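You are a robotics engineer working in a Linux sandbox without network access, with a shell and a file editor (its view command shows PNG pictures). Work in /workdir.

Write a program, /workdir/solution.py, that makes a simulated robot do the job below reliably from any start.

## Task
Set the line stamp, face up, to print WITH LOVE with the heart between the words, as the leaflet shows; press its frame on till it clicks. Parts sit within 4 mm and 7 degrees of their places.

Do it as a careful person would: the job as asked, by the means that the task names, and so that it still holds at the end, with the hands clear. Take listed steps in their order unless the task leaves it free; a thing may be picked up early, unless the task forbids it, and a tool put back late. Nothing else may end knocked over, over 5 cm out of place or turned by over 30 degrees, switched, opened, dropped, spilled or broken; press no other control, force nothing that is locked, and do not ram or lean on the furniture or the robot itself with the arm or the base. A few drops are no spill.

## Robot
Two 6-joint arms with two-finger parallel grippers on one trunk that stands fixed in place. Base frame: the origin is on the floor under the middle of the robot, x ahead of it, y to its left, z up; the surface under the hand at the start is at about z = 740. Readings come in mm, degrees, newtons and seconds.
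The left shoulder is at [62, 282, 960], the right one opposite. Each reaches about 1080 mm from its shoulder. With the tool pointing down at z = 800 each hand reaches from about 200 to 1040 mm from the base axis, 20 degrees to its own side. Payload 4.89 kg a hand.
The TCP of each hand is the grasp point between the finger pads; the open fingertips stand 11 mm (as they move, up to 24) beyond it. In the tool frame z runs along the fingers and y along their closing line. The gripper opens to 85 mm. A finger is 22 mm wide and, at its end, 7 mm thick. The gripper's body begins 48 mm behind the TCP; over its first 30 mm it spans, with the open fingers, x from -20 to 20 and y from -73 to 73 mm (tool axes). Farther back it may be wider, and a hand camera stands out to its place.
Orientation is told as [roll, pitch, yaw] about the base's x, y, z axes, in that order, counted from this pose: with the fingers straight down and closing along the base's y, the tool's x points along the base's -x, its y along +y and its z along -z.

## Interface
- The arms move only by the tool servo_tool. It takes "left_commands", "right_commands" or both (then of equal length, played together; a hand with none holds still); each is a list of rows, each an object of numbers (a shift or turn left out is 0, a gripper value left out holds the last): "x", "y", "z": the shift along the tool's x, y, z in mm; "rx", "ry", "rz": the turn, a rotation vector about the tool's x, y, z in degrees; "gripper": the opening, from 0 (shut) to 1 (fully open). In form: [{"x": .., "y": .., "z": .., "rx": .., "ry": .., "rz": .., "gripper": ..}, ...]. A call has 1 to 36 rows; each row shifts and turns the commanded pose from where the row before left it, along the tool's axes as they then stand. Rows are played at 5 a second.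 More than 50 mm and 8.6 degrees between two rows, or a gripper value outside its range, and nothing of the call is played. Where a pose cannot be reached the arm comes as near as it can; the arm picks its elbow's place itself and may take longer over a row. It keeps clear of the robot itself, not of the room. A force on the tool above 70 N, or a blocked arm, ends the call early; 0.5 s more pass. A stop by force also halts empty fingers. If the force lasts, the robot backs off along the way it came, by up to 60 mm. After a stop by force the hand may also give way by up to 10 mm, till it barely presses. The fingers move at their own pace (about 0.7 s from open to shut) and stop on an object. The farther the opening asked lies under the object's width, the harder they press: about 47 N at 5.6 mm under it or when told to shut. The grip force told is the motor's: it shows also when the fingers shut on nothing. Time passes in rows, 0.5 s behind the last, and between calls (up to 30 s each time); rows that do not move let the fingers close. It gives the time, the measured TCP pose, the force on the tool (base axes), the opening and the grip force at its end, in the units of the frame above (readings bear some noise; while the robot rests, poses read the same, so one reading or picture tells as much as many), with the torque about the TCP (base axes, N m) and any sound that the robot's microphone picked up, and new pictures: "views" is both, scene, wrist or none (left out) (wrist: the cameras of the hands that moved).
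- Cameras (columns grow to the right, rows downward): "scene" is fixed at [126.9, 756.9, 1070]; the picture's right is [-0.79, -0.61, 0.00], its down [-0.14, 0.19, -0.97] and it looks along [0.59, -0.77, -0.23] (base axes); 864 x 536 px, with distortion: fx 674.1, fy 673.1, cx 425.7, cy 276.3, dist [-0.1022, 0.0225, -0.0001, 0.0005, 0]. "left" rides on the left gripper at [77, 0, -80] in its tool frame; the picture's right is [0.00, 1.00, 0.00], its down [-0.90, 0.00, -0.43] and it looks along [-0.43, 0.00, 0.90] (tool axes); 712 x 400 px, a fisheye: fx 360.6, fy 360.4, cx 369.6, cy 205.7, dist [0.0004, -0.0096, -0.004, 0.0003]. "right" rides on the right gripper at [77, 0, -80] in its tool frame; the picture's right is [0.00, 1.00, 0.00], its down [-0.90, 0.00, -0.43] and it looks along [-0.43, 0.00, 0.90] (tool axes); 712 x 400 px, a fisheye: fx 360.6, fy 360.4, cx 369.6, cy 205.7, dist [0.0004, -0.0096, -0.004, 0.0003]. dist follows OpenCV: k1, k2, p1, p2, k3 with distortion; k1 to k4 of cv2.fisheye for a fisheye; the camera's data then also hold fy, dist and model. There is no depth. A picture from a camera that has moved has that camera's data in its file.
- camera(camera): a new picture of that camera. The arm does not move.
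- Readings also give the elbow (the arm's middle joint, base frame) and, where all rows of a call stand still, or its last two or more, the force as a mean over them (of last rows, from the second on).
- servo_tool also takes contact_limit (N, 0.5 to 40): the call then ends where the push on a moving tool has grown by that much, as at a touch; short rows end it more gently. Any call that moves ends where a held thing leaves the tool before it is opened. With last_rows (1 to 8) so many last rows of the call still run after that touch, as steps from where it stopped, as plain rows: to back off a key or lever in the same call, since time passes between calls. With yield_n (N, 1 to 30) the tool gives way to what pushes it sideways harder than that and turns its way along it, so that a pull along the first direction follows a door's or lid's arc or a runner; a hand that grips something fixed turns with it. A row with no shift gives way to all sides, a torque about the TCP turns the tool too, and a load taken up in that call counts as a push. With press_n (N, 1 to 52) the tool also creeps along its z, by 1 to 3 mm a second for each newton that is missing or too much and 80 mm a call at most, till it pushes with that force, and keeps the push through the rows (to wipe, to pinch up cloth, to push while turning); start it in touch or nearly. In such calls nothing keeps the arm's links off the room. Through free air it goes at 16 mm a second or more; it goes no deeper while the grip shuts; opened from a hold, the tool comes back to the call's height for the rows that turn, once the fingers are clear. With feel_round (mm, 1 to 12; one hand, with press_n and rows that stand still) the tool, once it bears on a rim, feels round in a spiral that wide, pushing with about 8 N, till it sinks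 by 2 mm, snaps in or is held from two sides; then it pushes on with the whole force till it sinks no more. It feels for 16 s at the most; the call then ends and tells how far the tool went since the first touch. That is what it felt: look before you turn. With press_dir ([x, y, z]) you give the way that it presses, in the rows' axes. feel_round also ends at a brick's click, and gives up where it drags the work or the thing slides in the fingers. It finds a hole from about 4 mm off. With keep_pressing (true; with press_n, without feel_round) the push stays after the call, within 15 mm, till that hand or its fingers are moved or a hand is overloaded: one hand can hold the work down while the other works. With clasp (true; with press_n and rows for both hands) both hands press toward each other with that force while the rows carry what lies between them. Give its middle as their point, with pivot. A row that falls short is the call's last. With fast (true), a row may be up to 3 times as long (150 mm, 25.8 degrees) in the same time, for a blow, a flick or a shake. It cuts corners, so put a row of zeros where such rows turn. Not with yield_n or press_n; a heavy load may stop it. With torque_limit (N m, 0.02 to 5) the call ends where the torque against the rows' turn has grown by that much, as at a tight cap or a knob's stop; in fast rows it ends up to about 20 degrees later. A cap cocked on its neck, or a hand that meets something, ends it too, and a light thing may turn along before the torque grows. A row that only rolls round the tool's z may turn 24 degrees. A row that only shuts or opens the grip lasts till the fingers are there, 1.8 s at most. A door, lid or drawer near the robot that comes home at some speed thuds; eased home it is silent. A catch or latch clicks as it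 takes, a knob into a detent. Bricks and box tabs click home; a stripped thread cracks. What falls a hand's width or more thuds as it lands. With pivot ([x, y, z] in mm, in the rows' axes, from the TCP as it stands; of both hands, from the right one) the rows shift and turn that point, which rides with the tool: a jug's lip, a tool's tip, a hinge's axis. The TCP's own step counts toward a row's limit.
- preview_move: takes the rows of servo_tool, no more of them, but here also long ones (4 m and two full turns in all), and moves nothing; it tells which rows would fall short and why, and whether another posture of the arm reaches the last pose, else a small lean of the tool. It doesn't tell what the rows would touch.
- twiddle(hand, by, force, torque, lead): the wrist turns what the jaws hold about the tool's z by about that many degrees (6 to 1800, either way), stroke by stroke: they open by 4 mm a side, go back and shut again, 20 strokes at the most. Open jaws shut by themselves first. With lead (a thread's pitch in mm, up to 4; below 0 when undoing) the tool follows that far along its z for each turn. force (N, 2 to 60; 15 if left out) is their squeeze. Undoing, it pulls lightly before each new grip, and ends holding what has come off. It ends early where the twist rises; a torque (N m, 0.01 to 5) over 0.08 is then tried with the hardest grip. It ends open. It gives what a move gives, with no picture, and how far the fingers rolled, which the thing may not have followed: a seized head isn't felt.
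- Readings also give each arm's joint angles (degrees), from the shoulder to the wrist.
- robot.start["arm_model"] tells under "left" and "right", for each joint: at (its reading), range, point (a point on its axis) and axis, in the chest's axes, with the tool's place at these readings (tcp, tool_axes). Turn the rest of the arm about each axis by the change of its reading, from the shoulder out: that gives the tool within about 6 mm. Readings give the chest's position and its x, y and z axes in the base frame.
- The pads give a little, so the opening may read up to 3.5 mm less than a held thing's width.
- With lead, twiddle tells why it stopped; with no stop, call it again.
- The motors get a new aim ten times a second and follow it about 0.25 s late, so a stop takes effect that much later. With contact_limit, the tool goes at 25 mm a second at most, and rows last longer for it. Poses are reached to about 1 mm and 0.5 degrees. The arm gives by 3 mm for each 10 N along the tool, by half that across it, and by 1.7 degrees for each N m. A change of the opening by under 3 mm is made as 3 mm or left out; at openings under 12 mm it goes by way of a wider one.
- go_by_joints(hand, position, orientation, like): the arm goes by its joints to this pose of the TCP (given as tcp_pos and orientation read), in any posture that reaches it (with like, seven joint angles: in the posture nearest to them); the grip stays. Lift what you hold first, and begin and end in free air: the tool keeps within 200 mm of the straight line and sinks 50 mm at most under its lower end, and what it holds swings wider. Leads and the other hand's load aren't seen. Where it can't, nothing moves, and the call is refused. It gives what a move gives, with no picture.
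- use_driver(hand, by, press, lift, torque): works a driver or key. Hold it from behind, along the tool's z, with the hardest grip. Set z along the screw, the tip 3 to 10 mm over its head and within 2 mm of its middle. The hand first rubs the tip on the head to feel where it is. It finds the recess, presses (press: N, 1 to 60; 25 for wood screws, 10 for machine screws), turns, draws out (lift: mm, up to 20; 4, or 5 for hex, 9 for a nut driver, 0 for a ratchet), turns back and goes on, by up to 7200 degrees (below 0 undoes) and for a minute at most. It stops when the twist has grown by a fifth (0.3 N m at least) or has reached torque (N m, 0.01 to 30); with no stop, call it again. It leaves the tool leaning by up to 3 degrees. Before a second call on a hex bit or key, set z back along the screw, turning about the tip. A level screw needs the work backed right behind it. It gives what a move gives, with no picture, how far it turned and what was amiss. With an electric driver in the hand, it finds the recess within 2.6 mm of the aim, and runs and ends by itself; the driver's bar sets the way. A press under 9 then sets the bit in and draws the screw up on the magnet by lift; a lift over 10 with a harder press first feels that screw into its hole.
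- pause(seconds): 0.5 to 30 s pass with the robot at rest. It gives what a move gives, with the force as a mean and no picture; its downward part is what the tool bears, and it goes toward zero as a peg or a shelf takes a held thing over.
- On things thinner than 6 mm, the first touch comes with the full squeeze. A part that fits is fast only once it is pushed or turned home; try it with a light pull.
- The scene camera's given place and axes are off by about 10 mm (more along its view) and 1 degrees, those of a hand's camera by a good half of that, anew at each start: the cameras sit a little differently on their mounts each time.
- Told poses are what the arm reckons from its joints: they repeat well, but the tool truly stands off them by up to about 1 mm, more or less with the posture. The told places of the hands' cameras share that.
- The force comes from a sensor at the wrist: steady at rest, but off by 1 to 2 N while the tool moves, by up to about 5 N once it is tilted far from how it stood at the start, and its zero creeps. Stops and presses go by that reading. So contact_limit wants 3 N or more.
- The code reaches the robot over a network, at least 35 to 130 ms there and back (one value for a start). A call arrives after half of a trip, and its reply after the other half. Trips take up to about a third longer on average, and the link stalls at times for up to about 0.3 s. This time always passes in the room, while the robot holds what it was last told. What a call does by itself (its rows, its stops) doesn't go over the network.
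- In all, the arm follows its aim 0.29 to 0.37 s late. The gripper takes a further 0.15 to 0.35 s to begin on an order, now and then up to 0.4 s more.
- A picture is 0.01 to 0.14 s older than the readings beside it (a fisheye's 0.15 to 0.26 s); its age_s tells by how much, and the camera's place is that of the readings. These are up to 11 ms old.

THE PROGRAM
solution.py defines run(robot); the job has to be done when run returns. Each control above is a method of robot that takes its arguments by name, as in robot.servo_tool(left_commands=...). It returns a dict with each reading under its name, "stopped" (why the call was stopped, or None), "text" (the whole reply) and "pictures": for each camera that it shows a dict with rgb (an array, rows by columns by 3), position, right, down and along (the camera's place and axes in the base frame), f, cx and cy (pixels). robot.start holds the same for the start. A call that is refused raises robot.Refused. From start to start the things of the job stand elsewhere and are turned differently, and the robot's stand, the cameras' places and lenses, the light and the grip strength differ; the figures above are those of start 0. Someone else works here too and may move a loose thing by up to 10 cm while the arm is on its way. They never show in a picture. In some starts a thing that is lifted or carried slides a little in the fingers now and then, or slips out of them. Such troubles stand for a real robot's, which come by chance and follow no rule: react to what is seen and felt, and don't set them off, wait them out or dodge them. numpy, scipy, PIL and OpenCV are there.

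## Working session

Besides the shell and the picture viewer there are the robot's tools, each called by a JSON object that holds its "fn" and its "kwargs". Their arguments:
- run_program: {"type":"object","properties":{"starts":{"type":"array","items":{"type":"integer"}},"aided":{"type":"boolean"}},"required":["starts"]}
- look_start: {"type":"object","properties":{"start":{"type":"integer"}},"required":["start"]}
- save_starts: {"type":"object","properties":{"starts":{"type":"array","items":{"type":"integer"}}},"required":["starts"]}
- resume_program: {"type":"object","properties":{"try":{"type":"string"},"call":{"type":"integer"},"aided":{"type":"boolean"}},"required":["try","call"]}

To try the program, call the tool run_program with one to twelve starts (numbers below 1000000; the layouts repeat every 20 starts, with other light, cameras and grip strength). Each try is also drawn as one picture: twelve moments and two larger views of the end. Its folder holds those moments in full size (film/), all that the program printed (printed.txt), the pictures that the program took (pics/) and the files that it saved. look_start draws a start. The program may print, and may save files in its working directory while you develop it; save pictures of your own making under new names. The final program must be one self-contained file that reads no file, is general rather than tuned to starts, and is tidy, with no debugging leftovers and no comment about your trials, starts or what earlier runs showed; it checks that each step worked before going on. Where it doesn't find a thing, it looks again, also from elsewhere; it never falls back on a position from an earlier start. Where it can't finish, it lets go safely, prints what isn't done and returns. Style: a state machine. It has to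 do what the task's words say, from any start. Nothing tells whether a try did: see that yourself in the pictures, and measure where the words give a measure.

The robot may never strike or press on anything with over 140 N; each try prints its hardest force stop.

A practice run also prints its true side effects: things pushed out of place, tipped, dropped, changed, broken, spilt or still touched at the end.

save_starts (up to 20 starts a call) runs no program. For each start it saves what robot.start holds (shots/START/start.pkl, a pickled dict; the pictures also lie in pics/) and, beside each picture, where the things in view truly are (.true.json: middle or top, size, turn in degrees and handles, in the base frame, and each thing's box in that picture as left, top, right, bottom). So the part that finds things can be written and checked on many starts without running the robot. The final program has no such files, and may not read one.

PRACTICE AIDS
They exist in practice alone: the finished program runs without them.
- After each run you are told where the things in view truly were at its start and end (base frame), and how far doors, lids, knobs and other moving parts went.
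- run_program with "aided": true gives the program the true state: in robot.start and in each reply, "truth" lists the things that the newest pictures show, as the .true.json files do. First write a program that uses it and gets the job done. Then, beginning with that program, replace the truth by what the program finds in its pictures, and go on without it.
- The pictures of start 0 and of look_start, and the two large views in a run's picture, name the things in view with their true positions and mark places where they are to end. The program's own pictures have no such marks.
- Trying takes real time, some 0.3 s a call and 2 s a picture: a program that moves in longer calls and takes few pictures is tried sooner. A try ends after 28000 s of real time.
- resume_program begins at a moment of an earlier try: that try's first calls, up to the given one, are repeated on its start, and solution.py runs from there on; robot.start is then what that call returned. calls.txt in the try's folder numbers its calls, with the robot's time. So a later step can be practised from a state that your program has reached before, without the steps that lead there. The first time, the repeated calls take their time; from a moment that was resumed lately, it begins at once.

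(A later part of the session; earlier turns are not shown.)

```bash
cd /workdir && cat src/e_plan.py src/d_hand.py
```

```text
# ------------------------------------------------------------------- planning

CEILING = TABLE + 44
MARGIN, SPREAD, SQUEEZE, HOVER = 1.5, 10.0, 5.6, 35.0
STEEPEST = 61.0
LEANS = [(0.0, 0.0)] + [(angle * np.cos(a), angle * np.sin(a))
                        for angle in (15, 30) for a in np.radians(range(0, 360, 45))]

# The tool's pose in the part's frame, the width held, and how much wider the fingers open.
Grasp = namedtuple("Grasp", "tool width spread", defaults=[SPREAD])
Plan = namedtuple("Plan", "hand grasp")


class Obstacles:
    """Boxes to keep clear of."""

    def __init__(self, bodies):
        pairs = [(inverse(pose), limits) for pose, boxes in bodies for limits in boxes]
        self.frames, self.boxes = (np.array(part, float) for part in zip(*pairs))

    def clearance(self, centres, radii=0.0):
        local = centres @ self.frames[:, :3, :3].transpose(0, 2, 1) + self.frames[:, None, :3, 3]
        gaps = np.maximum(self.boxes[:, None, 0] - local, local - self.boxes[:, None, 1])
        return norm(gaps.clip(0)).min(0) - radii

    def allow(self, hand, tools, opening, load=None):
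        return (all(map(hand.reaches, tools)) and
                all(self.clearance(*hand.spheres(tool, opening, load)).min() > MARGIN for tool in tools))


def variants(name, pose):
    """The poses in which a part looks just as in this one."""
    return [pose, pose @ turn(z=180)] if name in SAME_WHEN_TURNED else [pose]


def backed_off(tool):
    return tool @ shift(z=-HOVER)


def clamped(grasp, tool):
    """A grasp once the fingers, shut at `tool` in the part's frame, have centred the part."""
    pose = inverse(tool)
    across = max(np.vstack([pose[:3, :3].T, -pose[:3, :3].T]), key=lambda axis: axis[1])
    straighten = turn(*np.degrees(np.cross(across, [0, 1, 0])))
    x, y, z = apply(pose @ grasp.tool, (0, 0, fingertip(grasp.width)))
    return grasp._replace(tool=inverse(shift(x, 0, z) @ straighten @ shift(-x, -y, -z) @ pose))


def setting_grasp(name):
    """The grasp that sets a part: above the rim, and clear of the block set before.

    The camera is then over the free end of the channel, or over the frame's nearer end.
    """
    if name == "frame":
        return Grasp(upright((-20, 0, 2 + fingertip(OUTSIDE[1])), 0), OUTSIDE[1])
    along = WIDTHS[name] / 2 - 1.5 - FINGER_WIDTH / 2
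    return Grasp(upright((along, 0, 12 + fingertip(NECK_DEPTH)), 0), NECK_DEPTH)


def can_set(name, grasp):
    """Whether a part can be set as it sits in the fingers."""
    wanted = setting_grasp(name)
    if grasp.width != wanted.width or not near(grasp.tool, wanted.tool, 16, 15):
        return False
    fingers = apply(grasp.tool, corners(finger_boxes(grasp.width, TIP_THICKNESS))).reshape(-1, 3)
    if name == "frame":
        return fingers[:, 2].min() > 0
    beside = fingers[fingers[:, 2] < BLOCK_HEIGHT]
    return (len(beside) > 0 and beside[:, 0].max() < WIDTHS[name] / 2 + 0.3
            and beside[:, 2].min() > RIM_HEIGHT - FLOOR_HEIGHT + 0.8)


def frame_grasps():
    """Grasps across the frame; then, for where one side of it is barred, across the other side."""
    side = (OUTSIDE[1] - WINDOW[1]) / 2
    holds = [(shift(z=height), OUTSIDE[1], SPREAD) for height in (2, 4.5)]
    holds += [(shift(0, (WINDOW[1] + side) / 2, 4.5) @ turn(x=tilt), side, 7) for tilt in (0, 10, 20, 30)]
    return [Grasp(turn(z=end) @ shift(x=along) @ tips @ upright((0, 0, fingertip(width)), yaw), width, spread)
            for (tips, width, spread), along, end, yaw in itertools.product(
                holds, (0, -20, 20, -40, 40, -60, 60), (0, 180), (0, 180))]


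@functools.cache
def other_grasps(name, *ups):
    """Grasps that suit the part with each of the directions `ups` on top, the best first."""
    if name == "frame":
        return frame_grasps()
    shape, ups = BLOCKS[name], np.array(ups)
    floors = (shape.hull @ ups.T).min(0)
    x, z = (a.ravel() for a in np.meshgrid(np.arange(-14.5, 15), np.arange(-14.5, 15)))
    across, along = (a.ravel() for a in np.meshgrid(np.arange(-15, 16, 2.5), np.arange(-10, 15, 2)))
    closings = {"depth": np.eye(4), "width": turn(z=90), "height": turn(x=90)}
    found = []
    for closing, camera, angle in itertools.product(closings, (0, 180), range(0, 360, 15)):
        axes = shift(*shape.middle) @ closings[closing] @ turn(y=angle) @ turn(z=camera) @ DOWN
        tilt = max(between(-axes[:3, 2], up) for up in ups)
        if tilt > STEEPEST:
            continue
        cells = apply(axes, np.c_[x, 0 * x, z])
        sizes = {"depth": np.where(cells[:, 2] < FOOT_HEIGHT, FOOT_DEPTH, NECK_DEPTH),
                 "width": WIDTHS[name], "height": BLOCK_HEIGHT}
        widths = shape.contains(cells) * sizes[closing]
        inside = np.minimum(FINGER_WIDTH / 2 - abs(x - across[:, None]), along[:, None] - z)
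        width = (widths * (inside > -2.5)).max(1)
        area = ((inside > 0) & (widths == width[:, None]) & (widths > 0)).sum(1)
        tips = np.array([(i * FINGER_WIDTH / 2, j * 24, 0) for i in (-1, 1) for j in (-1, 1)])
        tips = apply(axes, tips + np.c_[across, 0 * along, along][:, None])
        room = (tips @ ups.T - floors).min((1, 2))
        cost = tilt - area.clip(0, 130) / 3 - 2 * room.clip(0, 9) + 40 * (closing == "height")
        for k, spread in itertools.product(np.flatnonzero((area > 45) & (room > 2)), (SPREAD, 7)):
            tool = axes @ shift(x=across[k], z=along[k] - fingertip(width[k]))
            found.append((cost[k] - 8 * spread, Grasp(tool, float(width[k]), spread)))
    return [grasp for _, grasp in sorted(found, key=lambda pair: pair[0])]


class World:
    """Where things are believed to be, and the moves that this allows."""

    def __init__(self, hands, bench):
        self.hands, self.bench, self.mount = hands, bench, np.eye(4)
        self.loose = {}
        self.row = {}
        self.failed = []

    def slot(self, name, gap=0.0):
        """A part's place on the mount, a block's `gap` short of the one before it."""
        if name == "frame":
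            return self.mount @ shift(z=LEDGE_HEIGHT)
        return self.mount @ shift(*SLOTS[name]) @ shift(x=-gap)

    def loose_end(self):
        """How far the block set last stands short of its place."""
        for name, pose in reversed(self.row.items()):
            return max(0.0, (inverse(self.mount @ pose) @ self.slot(name))[0, 3])
        return 0.0

    def on_mount(self, name):
        return covers(self.mount, OUTSIDE + 10, apply(self.loose[name], SHAPES[name].middle))

    def height_at(self, point):
        """The height of what a part lying here would rest on."""
        stamp = self.parts(self.loose)
        depth, _, _ = cast(np.r_[point[:2], CEILING], -UP[None], stamp)
        return max(self.bench.height_at(point), round(CEILING - depth[0], 1))

    def spot_at(self, point):
        """Where to look for a block that may lie at this point of the bench."""
        return np.r_[point[:2], self.height_at(point) + 15]

    def settled(self, name, pose, direction):
        """A block's pose, moved along a direction to where it rests on what is there."""
        shape, steps = BLOCKS[name], np.arange(-60.0, 60.0)[:, None] * direction
        core = apply(pose, shape.middle + 0.8 * (shape.points[::4] - shape.middle))
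        room = self.obstacles([name]).clearance((steps[:, None] + core).reshape(-1, 3))
        touch = (room.reshape(len(steps), -1).min(1) == 0).argmax()
        return shift(*steps[touch] - 2.5 * direction) @ pose

    @staticmethod
    def like(known, pose):
        """A long part's pose, turned end for end if it is more like the known one so."""
        return pose if pose[:3, 0] @ known[:3, 0] > 0 else pose @ turn(z=180)

    def refit_mount(self, views, rough, slack, others=()):
        """Fits the mount with its blocks near a rough pose; tells whether it is there."""
        others = [*others, *self.bench.screens(), *self.parts(stamp=False)]
        shape = SET_MOUNT if len(self.row) == len(ORDER) else MOUNT
        if shape is MOUNT:
            others += [(rough @ pose, BLOCKS[name].boxes) for name, pose in self.row.items()]
        found = best_fit(views, shape, abreast(rough), slack, others=others)
        if found.score > FAIR:
            self.mount = found.pose
        return found.score > FAIR

    def refit_block(self, view, name):
        """Fits a block of the row; tells whether it stands in its place."""
        slot = self.slot(name)
        found = best_fit([view], BLOCKS[name], [slot, self.slot(name, 3)], SEATED,
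                         others=self.parts([name]), axes=slot)
        stands = found.score > FAIR and near(found.pose, slot, 3.5, 5)
        if stands:
            self.row[name] = inverse(self.mount) @ found.pose
        return stands

    def find_mount(self, views):
        """Seeks the mount anywhere in the views; tells whether it was found."""
        rough = self.bench.find_long_part(views, MOUNT)
        poses = [] if rough is None else [self.like(self.mount, rough) @ shift(x=x) for x in (0, -4, 4)]
        return any(self.refit_mount(views, pose, FLAT) for pose in [*poses, self.mount])

    def find_frame(self, views):
        """Seeks the frame, flat on something or aslant; tells whether it was found."""
        rough, screens = self.bench.find_long_part(views, FRAME), self.bench.screens()
        if rough is None:
            return False
        heights = (RAIL_HEIGHT, 0, PLATE_HEIGHT, RIM_HEIGHT, FLOOR_HEIGHT + NECK_HEIGHT - SKIRT_HEIGHT)
        poses = [pose for height in heights for pose in abreast(raised(rough, height))]
        flat = best_fit(views, FRAME, poses, FLAT, others=screens)
        slants = [resting(FRAME, turn(z=heading(rough[:3, 0])) @ turn(*tilt), rough[:3, 3])
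                  for tilt in ((0, 10), (0, -10), (20, 0), (-20, 0), (40, 0), (-40, 0))]
        free = best_fit(views, FRAME, [flat.pose, *slants], FREE,
                        reaches=(8, 6, 6, 4, 4, 3, 2, 2), others=screens)
        found = flat if flat.score > free.score - 0.1 else free
        if found.score > FAIR:
            self.loose["frame"] = found.pose
        return found.score > FAIR

    def known(self, without=(), stamp=True):
        """The shapes and poses of the loose parts, and of the mount with what is set in it."""
        poses = dict(self.loose)
        if stamp:
            poses.update({name: self.mount @ pose for name, pose in self.row.items()})
        things = [(SHAPES[name], pose) for name, pose in poses.items() if name not in without]
        return [*things, (MOUNT, self.mount)] if stamp else things

    def parts(self, without=(), stamp=True):
        """The same as bodies."""
        return [(pose, shape.boxes) for shape, pose in self.known(without, stamp)]

    def obstacles(self, without=(), stamp=True):
        return Obstacles(self.bench.bodies() + self.parts(without, stamp))

    def airspace(self):
        """What bounds a move across the bench, over all that lies on it."""
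        floor = self.bench.mat, [box(*MAT, 0, CEILING - TABLE)]
        return Obstacles([*self.bench.bodies(), *self.parts(stamp=False), floor])

    def has_failed(self, hand, tool):
        return any(hand is other and near(tool, pose, 12, 10) for other, pose in self.failed)

    def route(self, hand, goal, opening, load=None):
        """Poses up, across and down to the goal, as low as is clear; or None."""
        airspace, step = self.airspace(), ROW_SHIFT if load is None else ROW_SHIFT / 2
        start, ends = hand.pose, []
        for tool in (start, goal):
            centres, radii = hand.spheres(tool, opening, load)
            ends.append(raised(tool, max(0.0, CEILING + 3 - (centres[:, 2] - radii).min())))
        for higher, nearer in itertools.product((0, 20, 60, 150, 250), (0, 100, 200, 300)):
            stops = [raised(end, higher) for end in ends]
            if nearer:
                stops[1:1] = [shift(x=min(0, max(-nearer, 450 - stop[0, 3]))) @ stop for stop in stops]
            legs = [hand.glide(a, b, step) for a, b in itertools.pairwise([start, *stops, goal])]
            across = [pose for leg in legs[1:-1] for pose in leg]
            if airspace.allow(hand, across, opening, load):
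                return [pose for leg in legs for pose in leg]
        return None

    def viewpoint(self, active, target, opening, toward=UP, unlike=None, distance=160.0, yaws=range(0, 360, 30)):
        """A hand, and a pose in which its camera sees the target; or None.

        It looks from about the direction `toward`, and well aside from the point `unlike`.
        """
        options = []
        for hand, yaw, lean, sight in itertools.product(self.hands, yaws, LEANS, (8, 22)):
            tool = upright((0, 0, 0), yaw, lean)
            line = (tool @ turn(y=-sight))[:3, 2]
            tool[:3, 3] = target - distance * line - tool[:3, :3] @ hand.camera[:3, 3]
            cost = between(-line, toward) + 0.5 * norm(lean) + 0.06 * abs(wrap(yaw)) + 25 * (hand is not active)
            if unlike is None or between(-line, unlike - target) > 25:
                options.append((cost, hand, tool, line))
        airspace, screens = self.airspace(), self.bench.screens()
        for _, hand, tool, line in sorted(options, key=lambda option: option[0]):
            if (not self.has_failed(hand, tool) and airspace.allow(hand, [tool], opening)
                    and cast(target - distance * line, line[None], screens)[0] > distance - 15):
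                return hand, tool
        return None

    def can_grasp(self, hand, grasp, pose, obstacles):
        """Whether a hand can take a part at this pose, or leave it there."""
        tool = pose @ grasp.tool
        return (not self.has_failed(hand, tool) and hand.reaches(raised(tool, 55))
                and obstacles.allow(hand, [tool, backed_off(tool)], grasp.width + grasp.spread))

    def setting_place(self, hand, name, grasp):
        """The pose on the mount to which a hand can bring a part in this grasp, or None."""
        obstacles = self.obstacles([name], stamp=False)
        places = variants(name, self.slot(name)) if name == "frame" else [self.slot(name)]
        places.sort(key=lambda place: abs(hand.posture(place @ grasp.tool)[1]))
        return next((place for place in places if self.can_grasp(hand, grasp, place, obstacles)), None)

    def direct_plan(self, name, pose, hands, obstacles):
        """A plan that takes a part from this pose straight to the mount, or None."""
        grasp = setting_grasp(name)
        for hand in hands:
            for variant in sorted(variants(name, pose), key=lambda v: abs(hand.posture(v @ grasp.tool)[1])):
                if (self.can_grasp(hand, grasp, variant, obstacles)
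                        and self.setting_place(hand, name, grasp) is not None):
                    return Plan(hand, Grasp(inverse(pose) @ variant @ grasp.tool, grasp.width))
        return None

    def free_spots(self, name, count=8):
        """Flat places with room all round, near the mount and far from the last failures."""
        bench, radius = self.bench, norm(SHAPES[name].hull[:, :2]).max()
        x, y = np.meshgrid(*(np.arange(radius + 35 - side / 2, side / 2 - radius - 35, 15) for side in MAT))
        spots = apply(bench.mat, np.c_[x.ravel(), y.ravel(), np.zeros(x.size)])
        on_board = covers(bench.board, BOARD - 2 * radius - 40, spots)
        spots[on_board, 2] += PLATE_HEIGHT
        spots = spots[on_board | ~covers(bench.board, BOARD + 2 * radius + 40, spots)]
        bodies = bench.screens() + self.parts([name]) + [(bench.rest, [box(*REST, 0, RAIL_HEIGHT)])]
        room = Obstacles(bodies).clearance(spots + 5 * UP) - radius
        merit = room.clip(0, 70) - 0.1 * norm(spots[:, :2] - (600, self.mount[1, 3]))
        chosen = []
        for spot in spots[room > 15][np.argsort(-merit[room > 15])]:
            if len(chosen) < count and all(norm(spot - other) > 50 for other in chosen):
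                chosen.append(spot)
        return chosen

    def staging_places(self, name, attitudes):
        """Poses on free spots from which the part can go on: to the mount, or onto its foot."""
        obstacles, places = self.obstacles([name]), []
        for spot, attitude, yaw in itertools.product(
                self.free_spots(name), attitudes, sorted(range(-180, 180, 30), key=abs)):
            pose = resting(SHAPES[name], turn(z=yaw) @ attitude, spot)
            if slope(attitude[:3, 2]) < 1:
                useful = self.direct_plan(name, pose, self.hands, obstacles)
            else:
                useful = any(self.can_grasp(hand, grasp, pose, obstacles) for hand in self.hands
                             for grasp in other_grasps(name, tuple(attitude[2, :3]), tuple(UP))[:8])
            if useful:
                places.append(pose)
        return places

    @staticmethod
    def stages(name):
        """The attitudes in which a part may be put down on its way, the better ones first."""
        return UPRIGHT if name == "frame" else UPRIGHT + ON_SIDE + ON_FRONT

    def plan(self, name, active, due):
        """The hand and grasp with which a loose part comes nearest to being set, or None.

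        A part that is not yet due is only moved out of the way.
        """
        pose, obstacles = self.loose[name], self.obstacles([name])
        hands = sorted(self.hands, key=lambda hand: hand is not active)
        plan = self.direct_plan(name, pose, hands, obstacles) if due else None
        for attitude in self.stages(name) if plan is None else []:
            grasps = other_grasps(name, tuple(pose[2, :3]), tuple(attitude[2, :3]))
            if self.on_mount(name) and slope(attitude[:3, 2]) < 1:
                grasps = [setting_grasp(name), *grasps]
            plans = (Plan(hand, grasp) for grasp in grasps for hand in hands)
            plans = list(itertools.islice((p for p in plans if self.can_grasp(*p, pose, obstacles)), 40))
            places = self.staging_places(name, [attitude]) if plans else []
            for plan, place in itertools.product(plans, places):
                if self.can_grasp(plan.hand, clamped(plan.grasp, plan.grasp.tool), place, obstacles):
                    return plan
            plan = None
        return plan

    def staging_place(self, hand, name, grasp):
        """Where a hand can put down the part that it holds, or None."""
        obstacles = self.obstacles([name])
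        for attitude in self.stages(name):
            if slope(-(attitude @ grasp.tool)[:3, 2]) < STEEPEST + 8:
                for place in self.staging_places(name, [attitude]):
                    if self.can_grasp(hand, grasp, place, obstacles):
                        return place
        return None


# ---------------------------------------------------------------------- hands

DOWN = turn(y=180)
ROW_SHIFT, ROW_TURN, ROWS_PER_CALL = 40.0, 8.0, 36
ROLL_LIMIT, STRETCH_MARGIN = 168.0, 10.0


def upright(position, yaw, lean=(0.0, 0.0)):
    """A tool pose: pointing down, turned by yaw, then leant about the base's x and y."""
    return shift(*position) @ turn(*lean) @ turn(z=yaw) @ DOWN


def yaw_and_lean(tool):
    axis = np.cross([0, 0, -1], tool[:3, 2])
    lean = axis[:2] / (norm(axis) + 1e-9) * slope(-tool[:3, 2])
    return heading((turn(*-lean) @ tool @ DOWN)[:3, 0]), lean


def hand_spheres(opening):
    """Rows of x, y, z and radius that cover the hand and its wrist."""
    half, tip = opening / 2, fingertip(opening)
    side = [(x, half + y, tip - z, 0) for x in np.linspace(-11, 11, 5)
            for y, z in ((0, 0), (7, 0), (0, 8), (13, 6), (0, 16), (13, 16), (0, 26), (13, 26))]
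    side += [(0, half + 8, tip - 40, 15), (0, half + 18, tip - 52, 16), (0, 53, -68, 21)]
    body = [(0, 0, -68, 26), (0, 0, -115, 42), (0, 0, -150, 42), (0, 0, -195, 46),
            (0, 0, -242, 58), (-38, 0, -98, 27), (55, 0, -106, 12), (78, 0, -94, 22)]
    return np.vstack([side, np.multiply(side, [1, -1, 1, 1]), body])


class Hand:
    """One arm: its readings, what it reaches, and its moves."""

    def __init__(self, robot, name):
        self.robot, self.name = robot, name
        self.side = 1 if name == "left" else -1
        self.snapped = False
        self.read(robot.start)
        self.camera = self._told_camera(robot.start["pictures"][name])
        self.mat_colour = None
        self.rest = upright((430, 600 * self.side, 1020), 0)
        model = robot.start["arm_model"][name]
        base, shoulder, _, elbow, bend, wrist, flange = np.array(model["point"])
        across, forward, down = np.array(model["axis"])[[1, 5, 6]]
        self.base = base + robot.start["chest position"]
        self.offset = (wrist - base) @ across
        self.span = sum(norm(np.cross(link, across)) for link in (elbow - shoulder, bend - elbow))
        self.wrist_link = abs((flange - wrist) @ forward)
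        self.hand_length = abs((wrist - model["tcp"]) @ down)

    def _told_camera(self, picture):
        axes = np.transpose([picture[key] for key in ("right", "down", "along")])
        camera = shift(*picture["position"])
        camera[:3, :3] = Rotation.from_matrix(axes).as_matrix()
        return inverse(self.pose) @ camera

    def read(self, reply):
        angles = reply[f"{self.name}_orientation"]
        self.pose = shift(*reply[f"{self.name}_tcp_pos"])
        self.pose[:3, :3] = Rotation.from_euler("xyz", angles, degrees=True).as_matrix()
        self.pose = self.pose @ DOWN
        self.opening = reply[f"{self.name}_opening"]
        self.squeeze = reply[f"{self.name}_grasp_force"]
        self.snapped |= any(sound in str(reply.get("heard")) for sound in ("snap", "click"))

    def posture(self, tool):
        """The arm's heading, the last joint's roll and the wrist's bend for a tool pose."""
        wrist = tool[:3, 3] - self.hand_length * tool[:3, 2]
        arm = wrist - self.base
        swing = np.arctan2(arm[1], arm[0]) - np.arcsin(self.offset / max(norm(arm[:2]), 150))
        across = np.array([-np.sin(swing), np.cos(swing), 0.0])
        forward = np.cross(tool[:3, 2], across)
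        forward /= norm(forward) + 1e-9
        roll = np.degrees(np.arctan2(-forward @ tool[:3, 1], -forward @ tool[:3, 0]))
        bend = wrist - self.wrist_link * forward - self.offset * across
        return np.degrees(swing), roll, bend

    def reaches(self, tool):
        _, roll, bend = self.posture(tool)
        return (abs(roll) < ROLL_LIMIT and slope(-tool[:3, 2]) < 62
                and 220 < norm(bend - self.base) < self.span - STRETCH_MARGIN)

    def spheres(self, tool, opening, load=None):
        """Centres and radii that cover the arm's end and the corners of its load."""
        local = hand_spheres(opening)
        if load is not None:
            local = np.vstack([local, np.c_[load, np.zeros(len(load))]])
        bend = self.posture(tool)[2]
        wrist = tool[:3, 3] - self.hand_length * tool[:3, 2]
        return (np.vstack([apply(tool, local[:, :3]), bend, (bend + wrist) / 2]),
                np.r_[local[:, 3], 60, 65])

    def glide(self, start, goal, step=ROW_SHIFT):
        """Poses on a straight line, turning the way that the last joint allows."""
        (yaw, lean), (last_yaw, last_lean) = yaw_and_lean(start), yaw_and_lean(goal)
        by_joints = sum(self.posture(goal)[:2]) - sum(self.posture(start)[:2])
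        spin = by_joints + wrap(last_yaw - yaw - by_joints)
        way = goal[:3, 3] - start[:3, 3]
        rows = max(norm(way) / step, (abs(spin) + norm(last_lean - lean)) / ROW_TURN)
        count = int(np.ceil(rows - 1e-6))
        return [upright(start[:3, 3] + t * way, yaw + t * spin, lean + t * (last_lean - lean))
                for t in np.arange(1, count + 1) / count]

    def follow(self, poses, opening=None, still=0, **limits):
        """Plays one row for each pose, then `still` rows; stops where a call is stopped."""
        rows = []
        for before, after in itertools.pairwise([self.pose, *poses]):
            step = inverse(before) @ after
            values = np.r_[step[:3, 3], rotation_vector(step)].tolist()
            rows.append(dict(zip(("x", "y", "z", "rx", "ry", "rz"), values)))
        rows += [{} for _ in range(still if rows else max(still, 1))]
        if opening is not None:
            rows[0]["gripper"] = float(np.clip(opening / FULL_OPENING, 0, 1))
        for first in range(0, len(rows), ROWS_PER_CALL):
            commands = {f"{self.name}_commands": rows[first:first + ROWS_PER_CALL]}
            reply = self.robot.servo_tool(**commands, **limits)
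            self.read(reply)
            if reply["stopped"]:
                break
        return reply

    def move(self, goal, step=ROW_SHIFT, **options):
        return self.follow(self.glide(self.pose, goal, step), **options)

    def grip(self, opening):
        return self.follow([], opening, still=4)

    def picture(self):
        """A picture taken once the arm has settled."""
        self.follow([], still=1)
        return View(self.robot.camera(camera=self.name)["pictures"][self.name], self)
```

```bash
cd /workdir && cat src/a_base.py src/c_find.py
```

```text
"""Sets the line stamp to print WITH <heart> LOVE and presses its frame on.

The hand cameras find every part by fitting its known shape to the edges in
their pictures. A state machine (class Job) sets the blocks in the leaflet's
order, looks at the result of each step, and ends with the frame.

Lengths are in mm, angles in degrees, forces in N. Poses are 4 x 4 matrices.
"""
import contextlib
import functools
import itertools
from collections import Counter, namedtuple

import cv2
import numpy as np
from scipy.spatial.transform import Rotation

# ---------------------------------------------------------------------- poses

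UP = np.array([0.0, 0.0, 1.0])


def shift(x=0.0, y=0.0, z=0.0):
    pose = np.eye(4)
    pose[:3, 3] = x, y, z
    return pose


def turn(x=0.0, y=0.0, z=0.0):
    """The pose of a rotation vector."""
    pose = np.eye(4)
    pose[:3, :3] = cv2.Rodrigues(np.radians([x, y, z]).astype(float))[0]
    return pose


def inverse(pose):
    result = np.eye(4)
    result[:3, :3] = pose[:3, :3].T
    result[:3, 3] = -pose[:3, :3].T @ pose[:3, 3]
    return result


def apply(pose, points):
    return np.asarray(points, float) @ pose[:3, :3].T + pose[:3, 3]


def rotation_vector(pose):
    return Rotation.from_matrix(pose[:3, :3]).as_rotvec(degrees=True)


def norm(vectors):
    return np.linalg.norm(vectors, axis=-1)


def wrap(angle):
    return (angle + 180.0) % 360.0 - 180.0


def heading(vector):
    return np.degrees(np.arctan2(vector[1], vector[0]))


def between(a, b):
    """The angle between two vectors."""
    return np.degrees(np.arccos(np.clip(a @ b / (norm(a) * norm(b) + 1e-12), -1.0, 1.0)))


def slope(axis):
    return between(axis, UP)


def level(position, yaw):
    return shift(*position) @ turn(z=yaw)


def raised(pose, height):
    return shift(z=height) @ pose


def near(pose, other, distance, angle):
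    step = inverse(pose) @ other
    return norm(step[:3, 3]) < distance and norm(rotation_vector(step)) < angle


# --------------------------------------------------------------------- shapes

TABLE = 740.0
MAT, BOARD, REST = np.array([580.0, 970.0]), np.array([220.0, 220.0]), np.array([220.0, 110.0])
PLATE_HEIGHT, RAIL_HEIGHT = 6.0, 13.0
RAILS = [[[x - 6, -38, 0], [x + 6, 38, RAIL_HEIGHT]] for x in (-60, 60)]
LEAFLET_WIDTH, LEAFLET_LENGTH, LEAFLET_LEAN = 420.0, 300.0, 27.0

# A block's origin is the middle of its underside; its glyph's top points to +y.
WIDTHS = {"W": 22, "I": 12, "T": 16, "H": 18, "heart": 20,
          "L": 14, "O": 19, "V": 17, "E": 15}
ORDER = list(WIDTHS)
SAME_WHEN_TURNED = {"I", "H", "O", "frame"}
FOOT_DEPTH, FOOT_HEIGHT = 25.0, 8.8
NECK_DEPTH, NECK_HEIGHT = 19.0, 22.2
BLOCK_HEIGHT = 23.8
GLYPH_HEIGHT, STROKE = 14.6, 2.6

# The mount's and the frame's origins are the middles of their undersides.
OUTSIDE = np.array([179.0, 46.0])
RIM = np.array([166.8, 32.9])
CHANNEL = np.array([155.2, 26.0])
FLOOR_HEIGHT, LEDGE_HEIGHT, RIM_HEIGHT = 15.0, 18.0, 24.0
SKIRT = np.array([167.6, 33.7])
WINDOW = np.array([155.9, 20.1])
SKIRT_HEIGHT, FRAME_HEIGHT = 6.0, 9.0

# Weights on the logarithms of red, green and blue that pick out a material.
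WOOD = np.array([1.0, 0.0, -1.0])
RED = np.array([1.0, -1.0, 0.0])
TEAL = np.array([-1.0, 0.5, 0.5])
GREEN = np.array([-0.5, 1.0, -0.5])
BRIGHT = np.full(3, 1 / 3)


def box(length, depth, bottom, top):
    return [[-length / 2, -depth / 2, bottom], [length / 2, depth / 2, top]]


def ring(outer, inner, bottom, top):
    """Four boxes round a rectangular hole."""
    (a, b), (c, d) = outer / 2, inner / 2
    return [[[-a, d, bottom], [a, b, top]], [[-a, -b, bottom], [a, -d, top]],
            [[c, -d, bottom], [a, d, top]], [[-a, -d, bottom], [-c, d, top]]]


def corners(boxes):
    return np.array([list(itertools.product(*np.transpose(b))) for b in boxes])


GLYPH_PIXELS, GLYPH_SPAN = 10, 32


def draw_glyph(name):
    """The mirrored glyph as a mask; its columns go with x, its rows with y."""
    ticks = (np.arange(GLYPH_SPAN * GLYPH_PIXELS) + 0.5) / GLYPH_PIXELS
    x, y = np.meshgrid(ticks - GLYPH_SPAN / 2, ticks - GLYPH_SPAN / 2)
    a, b, r = WIDTHS[name] / 2 - 2, GLYPH_HEIGHT / 2, STROKE / 2
    within = (abs(x) < a) & (abs(y) < b)
    top, bottom = y > b - STROKE, y < STROKE - b
    stem, spine, bar = abs(x) < r, x > a - STROKE, abs(y) < r

    def strokes(*path):
        mask = np.zeros(x.shape, bool)
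        for (x0, y0), (x1, y1) in itertools.pairwise(path):
            dx, dy, px, py = x1 - x0, y1 - y0, abs(x) - x0, y - y0
            t = np.clip((px * dx + py * dy) / (dx * dx + dy * dy), 0, 1)
            mask |= np.hypot(px - t * dx, py - t * dy) < r
        return mask

    if name == "heart":
        t = np.linspace(0, 2 * np.pi, 100)
        curve = np.c_[a * np.sin(t) ** 3,
                      (13 * np.cos(t) - 5 * np.cos(2 * t) - 2 * np.cos(3 * t)
                       - np.cos(4 * t) + 2.5) * b / 14.5]
        pixels = np.int32((curve + GLYPH_SPAN / 2) * GLYPH_PIXELS)
        return cv2.fillPoly(np.zeros(x.shape, np.uint8), [pixels], 1) > 0
    if name == "O":
        return ((np.hypot(x / a, y / b) < 1)
                & (np.hypot(x / (a - STROKE), y / (b - STROKE)) > 1))
    if name == "V":
        return strokes((a - r, b - r), (0, r - b))
    if name == "W":
        return strokes((a - r, b - r), ((a - r) / 2, r - b), (0, b / 2))
    return within & {"I": stem | top | bottom,
                     "T": stem | top,
                     "H": bar | (abs(x) > a - STROKE),
                     "L": spine | bottom,
                     "E": spine | top | bottom | (bar & (x > 1.5 - a))}[name]


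class Shape:
    """A union of boxes, with points and directions along its edges."""

    def __init__(self, boxes, tint, spacing, glyph=None):
        self.boxes = np.array(boxes, float)
        self.tint = tint
        self.middle = (self.boxes[:, 0].min(0) + self.boxes[:, 1].max(0)) / 2
        self.corners = corners(self.boxes)
        self.points, self.tangents = self._edges(spacing)
        self.outline, self.outward = self._outline(glyph, spacing)
        self.hull = np.vstack([*self.corners, self.outline])

    def contains(self, points):
        points = points[:, None]
        return ((points > self.boxes[:, 0]) & (points < self.boxes[:, 1])).all(2).any(1)

    def _edges(self, spacing):
        rows = []
        for (low, high), axis in itertools.product(self.boxes, range(3)):
            count = max(1, round((high[axis] - low[axis]) / spacing))
            ticks = [(low[k], high[k]) for k in range(3)]
            ticks[axis] = np.linspace(low[axis], high[axis], 2 * count + 1)[1::2]
            points = np.array(list(itertools.product(*ticks)))
            u, tangent, v = np.roll(np.eye(3), 1 - axis, 0)
            filled = sum(self.contains(points + 0.05 * (i * u + j * v + 0.1 * tangent)) * 1
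                         for i in (-1, 1) for j in (-1, 1))
            rows += [np.r_[point, tangent] for point in points[filled % 2 == 1]]
        rows = np.unique(np.round(rows, 3), axis=0)
        return rows[:, :3], rows[:, 3:]

    @staticmethod
    def _outline(glyph, spacing):
        """Points on the glyph's top edge and their outward normals."""
        if glyph is None:
            return np.zeros((0, 3)), np.zeros((0, 3))
        contours, _ = cv2.findContours(np.uint8(glyph), cv2.RETR_LIST, cv2.CHAIN_APPROX_NONE)
        pixels = np.vstack([c[::round(0.7 * spacing * GLYPH_PIXELS), 0] for c in contours])
        down, right = np.gradient(cv2.GaussianBlur(np.float32(glyph), (0, 0), 3))
        at = pixels[:, 1], pixels[:, 0]
        outward = -np.c_[right[at], down[at], np.zeros(len(pixels))]
        outward /= norm(outward)[:, None] + 1e-9
        flat = (pixels + 0.5) / GLYPH_PIXELS - GLYPH_SPAN / 2
        points = np.c_[flat, np.full(len(pixels), BLOCK_HEIGHT)]
        return points + outward * 0.5 / GLYPH_PIXELS, outward


BLOCKS = {name: Shape([box(width, FOOT_DEPTH, 0.3, FOOT_HEIGHT),
                       box(width, NECK_DEPTH, FOOT_HEIGHT, NECK_HEIGHT)],
                      WOOD, 1.5, draw_glyph(name))
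          for name, width in WIDTHS.items()}
MOUNT = Shape([box(*OUTSIDE, 0.8, FLOOR_HEIGHT)]
              + ring(OUTSIDE, CHANNEL, FLOOR_HEIGHT, LEDGE_HEIGHT)
              + ring(RIM, CHANNEL, LEDGE_HEIGHT, RIM_HEIGHT), WOOD, 2.5)
FRAME = Shape(ring(OUTSIDE, SKIRT, 0, SKIRT_HEIGHT)
              + ring(OUTSIDE, WINDOW, SKIRT_HEIGHT, FRAME_HEIGHT), TEAL, 2.5)
SHAPES = {**BLOCKS, "frame": FRAME}

# Where the blocks stand in the mount when they are pushed up to its +x end.
SLOTS = {name: np.array([CHANNEL[0] / 2 - end + WIDTHS[name] / 2, 0, FLOOR_HEIGHT])
         for name, end in zip(ORDER, itertools.accumulate(WIDTHS.values()))}


def set_mount():
    """The mount with all its blocks, as one shape."""
    boxes = [MOUNT.boxes, *(BLOCKS[name].boxes + SLOTS[name] for name in ORDER)]
    shape = Shape(np.vstack(boxes), WOOD, 2.5)
    shape.outline = np.vstack([BLOCKS[name].outline + SLOTS[name] for name in ORDER])
    shape.outward = np.vstack([BLOCKS[name].outward for name in ORDER])
    return shape


SET_MOUNT = set_mount()

# The hand, in the tool's frame.
FULL_OPENING = 85.0
FINGER_WIDTH, FINGER_LENGTH, TIP_THICKNESS, FINGER_THICKNESS = 22.0, 37.5, 7.0, 13.0
FINGER_LINK = 57.2


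def fingertip(opening):
    """How far the fingertips stand beyond the TCP: they swing on a link."""
    return 24.0 - FINGER_LINK + np.sqrt(FINGER_LINK ** 2 - (opening / 2 - 6.3) ** 2)


def finger_boxes(opening, thickness, margin=0.0):
    a, b, tip = FINGER_WIDTH / 2 + margin, opening / 2, fingertip(opening)
    return [[[-a, low, tip - FINGER_LENGTH], [a, low + thickness, tip + margin]]
            for low in (b, -b - thickness)]


OPEN_FINGERS = Shape([[[-half, low, -26.0], [half, low + 6.8, tip]]
                      for low in (42.7, -49.5) for half, tip in ((10.5, 7.9), (8.0, 10.6))],
                     -0.6 * BRIGHT, 1.0)


# -------------------------------------------------------------- the bench's map

CELL = 2.5
MAP_X, MAP_Y = np.arange(350, 1150, CELL), np.arange(-680, 680, CELL)


def ground(height):
    return np.dstack(np.meshgrid(MAP_X, MAP_Y, [height]))


def mat_colour(views):
    """The logarithm of the mat's colour, as the camera of these views shows it."""
    x, y = np.meshgrid(np.arange(560, 780, 5), np.arange(-380, 380, 5))
    points = np.c_[x.ravel(), y.ravel(), np.full(x.size, TABLE)]
    colours = np.log(8 + np.vstack([
        view.sample(view.project(points[None]))[0][view.shows(points)] for view in views]))
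    greenness = colours @ GREEN
    return np.median(colours[abs(greenness - np.percentile(greenness, 70)) < 0.04], axis=0)


def top_view(views, height, others=()):
    """The views' colours on a level plane, as logarithms over the mat's colour; 0 if unseen."""
    points = ground(height)
    total, weight = np.zeros(points.shape), np.zeros(points.shape[:2])
    coarse = points[::3, ::3]
    for view in views:
        shown = view.shows(coarse.reshape(-1, 3), others).reshape(coarse.shape[:2])
        shown = cv2.erode(np.float32(shown), np.ones((3, 3)))
        shown = cv2.resize(cv2.blur(shown, (3, 3)) * shown, weight.shape[::-1])
        trust = shown * ((view.eye[2] - height) / norm(points - view.eye)) ** 6
        colours = np.log(view.sample(view.project(points)) + 8) - view.hand.mat_colour
        total += colours * trust[..., None]
        weight += trust
    return total / (weight[..., None] + 1e-4)


def ramp(values, low, high):
    return np.float32(np.clip((values - low) / (high - low), 0, 1))


def covers(pose, size, points):
    """Which points lie over a level rectangle."""
    return (abs(apply(inverse(pose), points)[..., :2]) < np.asarray(size) / 2).all(-1)


def find_rectangle(feature, size, yaws, least, band=12.0, near_half=False):
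    """The pose of the rectangle at whose edge the feature falls off most, or None."""
    reach = int((norm(size) / 2 + 2 * band) / CELL)
    ticks = np.arange(-reach, reach + 1) * CELL
    grid = np.dstack(np.meshgrid(ticks, ticks, [0.0]))
    best, pose = least, None
    for yaw in yaws:
        local = apply(turn(z=-yaw), grid)[..., :2]
        outside = (abs(local) - np.asarray(size) / 2).max(-1)
        used = (abs(outside) < band) & (local[..., 0] < (0 if near_half else np.inf))
        inner, outer = used & (outside < 0), used & (outside >= 0)
        kernel = np.float32(inner / inner.sum() - outer / outer.sum())
        scores = cv2.filter2D(feature, -1, kernel, borderType=cv2.BORDER_CONSTANT)
        _, score, _, (column, row) = cv2.minMaxLoc(scores)
        if score > best:
            best, pose = score, level((MAP_X[column], MAP_Y[row], TABLE), yaw)
    return pose


def find_spots(colours, where):
    """Places of small warm patches, the clearest first."""
    warmth = ramp(colours @ WOOD, -0.2, 0.8)
    fine, wide = (cv2.GaussianBlur(warmth, (0, 0), radius / CELL) for radius in (6, 16))
    standing_out = (fine - wide) * where
    peaks = (standing_out == cv2.dilate(standing_out, np.ones((11, 11)))) & (standing_out > 0.07)
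    return ground(TABLE + 15)[peaks][np.argsort(-standing_out[peaks])]


class Bench:
    """The furniture of the job, as poses; what is not found stays None."""

    def __init__(self, views):
        self.leaflet = self.board = self.rest = None
        colours = top_view(views, TABLE)
        green = ramp(colours @ GREEN, -0.13, -0.05) * (colours != 0).any(2)
        self.mat = find_rectangle(green, MAT, range(-6, 7), 0.4, 25, near_half=True)
        if self.mat is None:
            return
        bare = (1 - green) * covers(self.mat, MAT - 16, ground(TABLE))
        paper = bare * ramp(colours @ BRIGHT, -0.5, -0.2)
        strip = find_rectangle(paper, (80, LEAFLET_WIDTH), range(-20, 21), 0.3, 15, near_half=True)
        if strip is None:
            return
        self.leaflet = strip @ shift(x=-40)
        colours = top_view(views, TABLE + PLATE_HEIGHT, self.screens())
        grey = ramp(colours @ GREEN, -0.05, -0.13) * ramp(colours @ WOOD, 0.35, 0.2) * self.on_mat()
        self.board = find_rectangle(grey, BOARD, range(0, 90, 2), 0.5)
        if self.board is not None:
            grey *= ~covers(self.board, BOARD + 10, ground(TABLE))
            self.rest = find_rectangle(grey, REST, range(0, 180, 2), 0.4)

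    def on_mat(self):
        return covers(self.mat, MAT - 16, ground(TABLE))

    def screens(self):
        """The leaflet on its stand and the wall behind the mat, with room to spare."""
        half = LEAFLET_WIDTH / 2 + 8
        sheet = [[-6, -half, -3], [60, half, LEAFLET_LENGTH + 8]]
        stand = [[[0, -half, 0], [200, half, 4]], [[100, -half, 0], [200, half, 190]]]
        wall = [[MAT[0] / 2 - 10, -2000, 0], [2000, 2000, 2000]]
        return [(self.leaflet @ turn(y=LEAFLET_LEAN), [sheet]), (self.leaflet, stand), (self.mat, [wall])]

    def bodies(self):
        """All that stays in place, and the space kept for the next tables' things."""
        neighbours = [[[-400, low, 0], [400, low + 600, 120]]
                      for low in (MAT[1] / 2 + 100, -MAT[1] / 2 - 700)]
        return self.screens() + [(self.mat, [box(MAT[0], 3000, -50, 0), *neighbours]),
                                 (self.board, [box(*BOARD, 0, PLATE_HEIGHT)]),
                                 (self.rest, [box(*REST, 0, PLATE_HEIGHT), *RAILS])]

    def height_at(self, point):
        plates = (self.board, BOARD), (self.rest, REST)
        return TABLE + PLATE_HEIGHT * any(covers(pose, size, point) for pose, size in plates)

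    def find_long_part(self, views, shape):
        """The rough pose of the mount or the frame, or None."""
        colours = top_view(views, TABLE + 18, self.screens())
        feature = ramp(colours @ shape.tint, 0.15, 0.45) * self.on_mat()
        return find_rectangle(feature, OUTSIDE, range(0, 180, 3), 0.4)

    def find_blocks(self, views, mount):
        """Places that may hold a block."""
        fat_mount = mount, [box(*(OUTSIDE + 12), -10, RIM_HEIGHT + 4)]
        return find_spots(top_view(views, TABLE + 15, self.screens() + [fat_mount]), self.on_mat())


def calibrate(views):
    """Finds how each camera truly sits on its hand; tells whether the views sufficed."""
    by_hand = [list(own) for _, own in itertools.groupby(views, lambda view: view.hand)]
    for own in by_hand:
        centre_camera(own)
        fit_camera(own, [], (4, 3, 2, 2))
        own[0].hand.mat_colour = mat_colour(own)
    bench, things = Bench(views), []
    for shape in (MOUNT, FRAME):
        rough = bench.find_long_part(views, shape) if bench.rest is not None else None
        if rough is None:
            return False
        rough = raised(rough, RAIL_HEIGHT * covers(bench.rest, REST, rough[:3, 3]))
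        things.append((shape, best_fit(views, shape, abreast(rough), FLAT, others=bench.screens()).pose))
    for own in by_hand:
        fit_camera(own, things, (4, 3, 2, 2, 2))
    return True


# ------------------------------------------------------------- reading a block

Guess = namedtuple("Guess", "score name pose")

UPRIGHT = [np.eye(4)]
ON_SIDE = [turn(y=90), turn(y=-90)]
ON_FRONT = [turn(x=103.5), turn(x=-103.5)]
UPSIDE_DOWN = [turn(x=180)]
ON_A_FACE = UPRIGHT + ON_SIDE + ON_FRONT + UPSIDE_DOWN
ASLANT = [turn(y=tilt) @ turn(z=spin)
          for tilt, count in zip(range(20, 180, 20), (8, 12, 16, 16, 16, 16, 12, 8))
          for spin in np.arange(count) * 360 / count]
DIRECTIONS, STRIDE = 16, 2


def resting(shape, attitude, place):
    """The pose with this attitude whose middle is over `place` and lowest corner as high."""
    middle = apply(attitude, shape.middle)
    lowest = apply(attitude, shape.hull)[:, 2].min()
    return shift(*(place - np.r_[middle[:2], lowest])) @ attitude


def edge_marks(view, shape, pose, hiding=()):
    """A shape's visible edges: their kinds, the rows and columns of their cells, their weights.

    A kind is a direction, counted on by DIRECTIONS for the outline of a glyph.
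    """
    _, pixels, normals, weights, glyph = visible_edges(view, shape, pose, hiding)
    directions = np.round(heading(normals.T) * DIRECTIONS / 360) % DIRECTIONS
    columns, rows = np.int32(np.round(pixels.T / STRIDE))
    return np.int32(directions + DIRECTIONS * glyph), rows, columns, weights


def new_edges(view, known):
    """For each kind of edge, how well each cell shows one that no known thing explains."""
    colours = np.log(view.image + 15)
    dx, dy = (cv2.Sobel(colours, -1, *order) / 8 for order in ((1, 0), (0, 1)))
    steep = np.sqrt((dx ** 2 + dy ** 2).mean(2)) + 1e-6
    clear = ramp(steep, EDGE_FLOOR, EDGE_CLEAR) * ramp(steep / cv2.blur(steep, (7, 7)), 0.8, 1.3)
    plain, glyph = [], []
    for angle in np.arange(DIRECTIONS) * 2 * np.pi / DIRECTIONS:
        across = np.float32(dx * np.cos(angle) + dy * np.sin(angle))
        plain.append(clear * ((across ** 2).mean(2) / steep ** 2) ** 4)
        glyph.append(plain[-1] * ramp(-across @ RED, 0.0, 0.06))
    maps = np.array([cv2.blur(m, (3, 3))[::STRIDE, ::STRIDE] for m in plain + glyph])

    explained = np.zeros((2, DIRECTIONS, *maps.shape[1:]), np.uint8)
    for shape, pose in known:
        hiding = [(where, other.boxes) for other, where in known if other is not shape]
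        kinds, rows, columns, _ = edge_marks(view, shape, pose, hiding)
        for aside, flip in itertools.product((-1, 0, 1), (0, DIRECTIONS // 2)):
            explained[0, (kinds + aside + flip) % DIRECTIONS, rows, columns] = 1
            explained[kinds // DIRECTIONS, (kinds + aside) % DIRECTIONS, rows, columns] = 1
    pixels = STRIDE * np.indices(maps.shape[1:])[::-1].reshape(2, -1).T
    _, _, body = cast(view.eye, view.rays(pixels), [view.own_hand()])
    free = cv2.erode(np.float32(body < 0).reshape(maps.shape[1:]), np.ones((3, 3)))
    maps *= [free * (1 - 0.8 * cv2.dilate(m, np.ones((3, 3)))) for m in np.vstack(explained)]
    return np.array([cv2.GaussianBlur(cv2.dilate(m, np.ones((2, 2))), (0, 0), 0.7) for m in maps])


def guess_blocks(view, world, spot, reach, names, attitudes):
    """Rough poses of a block within `reach` of `spot`, by how well the view shows their edges."""
    half = round(reach * view.focal[0] / norm(spot - view.eye) / STRIDE)
    maps = np.pad(new_edges(view, world.known(names)), ((0, 0), (half, half), (half, half)))
    windows = np.lib.stride_tricks.sliding_window_view(maps, (2 * half + 1,) * 2, (1, 2))
    guesses = []
    for name, attitude, yaw in itertools.product(names, attitudes, range(0, 360, 15)):
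        pose = shift(*spot) @ turn(z=yaw) @ attitude @ shift(*-BLOCKS[name].middle)
        kinds, rows, columns, weights = edge_marks(view, BLOCKS[name], pose)
        scores = np.tensordot(np.float32(weights), windows[kinds, rows, columns], 1) / (weights.sum() + 20)
        _, score, _, offset = cv2.minMaxLoc(scores)
        guesses.append((score, name, pose, view.project(spot) + STRIDE * (np.array(offset) - half)))
    for score, name, pose, pixel in sorted(guesses, key=lambda guess: -guess[0]):
        pose = shift(*(view.on_plane(pixel, spot[2]) - spot)) @ pose
        yield Guess(score, name, world.settled(name, pose, view.rays(pixel)))


def fit_block(views, world, name, pose, others):
    """A loose block's pose; where it rests flat on a face, exactly so."""
    shape = BLOCKS[name]
    free = fit(views, shape, pose, FREE, others=others)
    middle = apply(free.pose, shape.middle)
    attitude = max(ON_A_FACE, key=lambda a: a[2, :3] @ free.pose[2, :3])
    yaw = heading((free.pose @ inverse(attitude))[:3, 0])
    heights = {world.height_at(middle + step) for step in 6 * np.r_[np.eye(3), -np.eye(3)]}
    poses = [resting(shape, turn(z=yaw) @ attitude, np.r_[middle[:2], height]) for height in heights]
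    flats = [fit(views, shape, pose, FLAT, others=others) for pose in poses if near(pose, free.pose, 6, 8)]
    flat = max(flats, key=lambda found: found.score, default=free)
    return flat if flat.score > free.score - 0.15 else free


def stray_red(view, shape, pose, others):
    """The area of red on faces that would be plain wood if a block had this pose."""
    middle = apply(pose, shape.middle)
    pixels_per_mm = view.focal[0] / norm(middle - view.eye)
    pixels = view.project(middle) + pixels_per_mm * (np.indices((41, 41)).reshape(2, -1).T - 20)
    rays = view.rays(pixels)
    depth, _, body = cast(view.eye, rays, [(pose, shape.boxes), view.own_hand(), *others])
    plain = (body == 0) & (apply(inverse(pose), view.eye + rays * depth[:, None])[:, 2] < NECK_HEIGHT - 1)
    colours = np.log(view.sample(pixels[None])[0] + 8) - view.hand.mat_colour
    return ramp(colours @ RED, 0.55, 0.8) @ plain


def read_block(views, world, spot, reach, names, attitudes):
    """Names and poses that fit the block near `spot`, the best first."""
    results, others = [], world.parts(names)
    for view in views:
        tried = []
        for guess in guess_blocks(view, world, spot, reach, names, attitudes):
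            if len(tried) == 8 or guess.score < 0.1:
                break
            if any(guess.name == other.name and near(guess.pose, other.pose, 20, 16) for other in tried):
                continue
            tried.append(guess)
            shape, pose = BLOCKS[guess.name], fit_block(views, world, guess.name, guess.pose, others).pose
            if near(pose, world.settled(guess.name, pose, -UP), 10, 1):
                scores = [fit([each], shape, pose, NUDGED, (2, 2), others).score
                          - stray_red(each, shape, pose, others) / 200 for each in views]
                results.append(Guess(np.mean(scores), guess.name, pose))
    return sorted(results, key=lambda guess: -guess.score)
```

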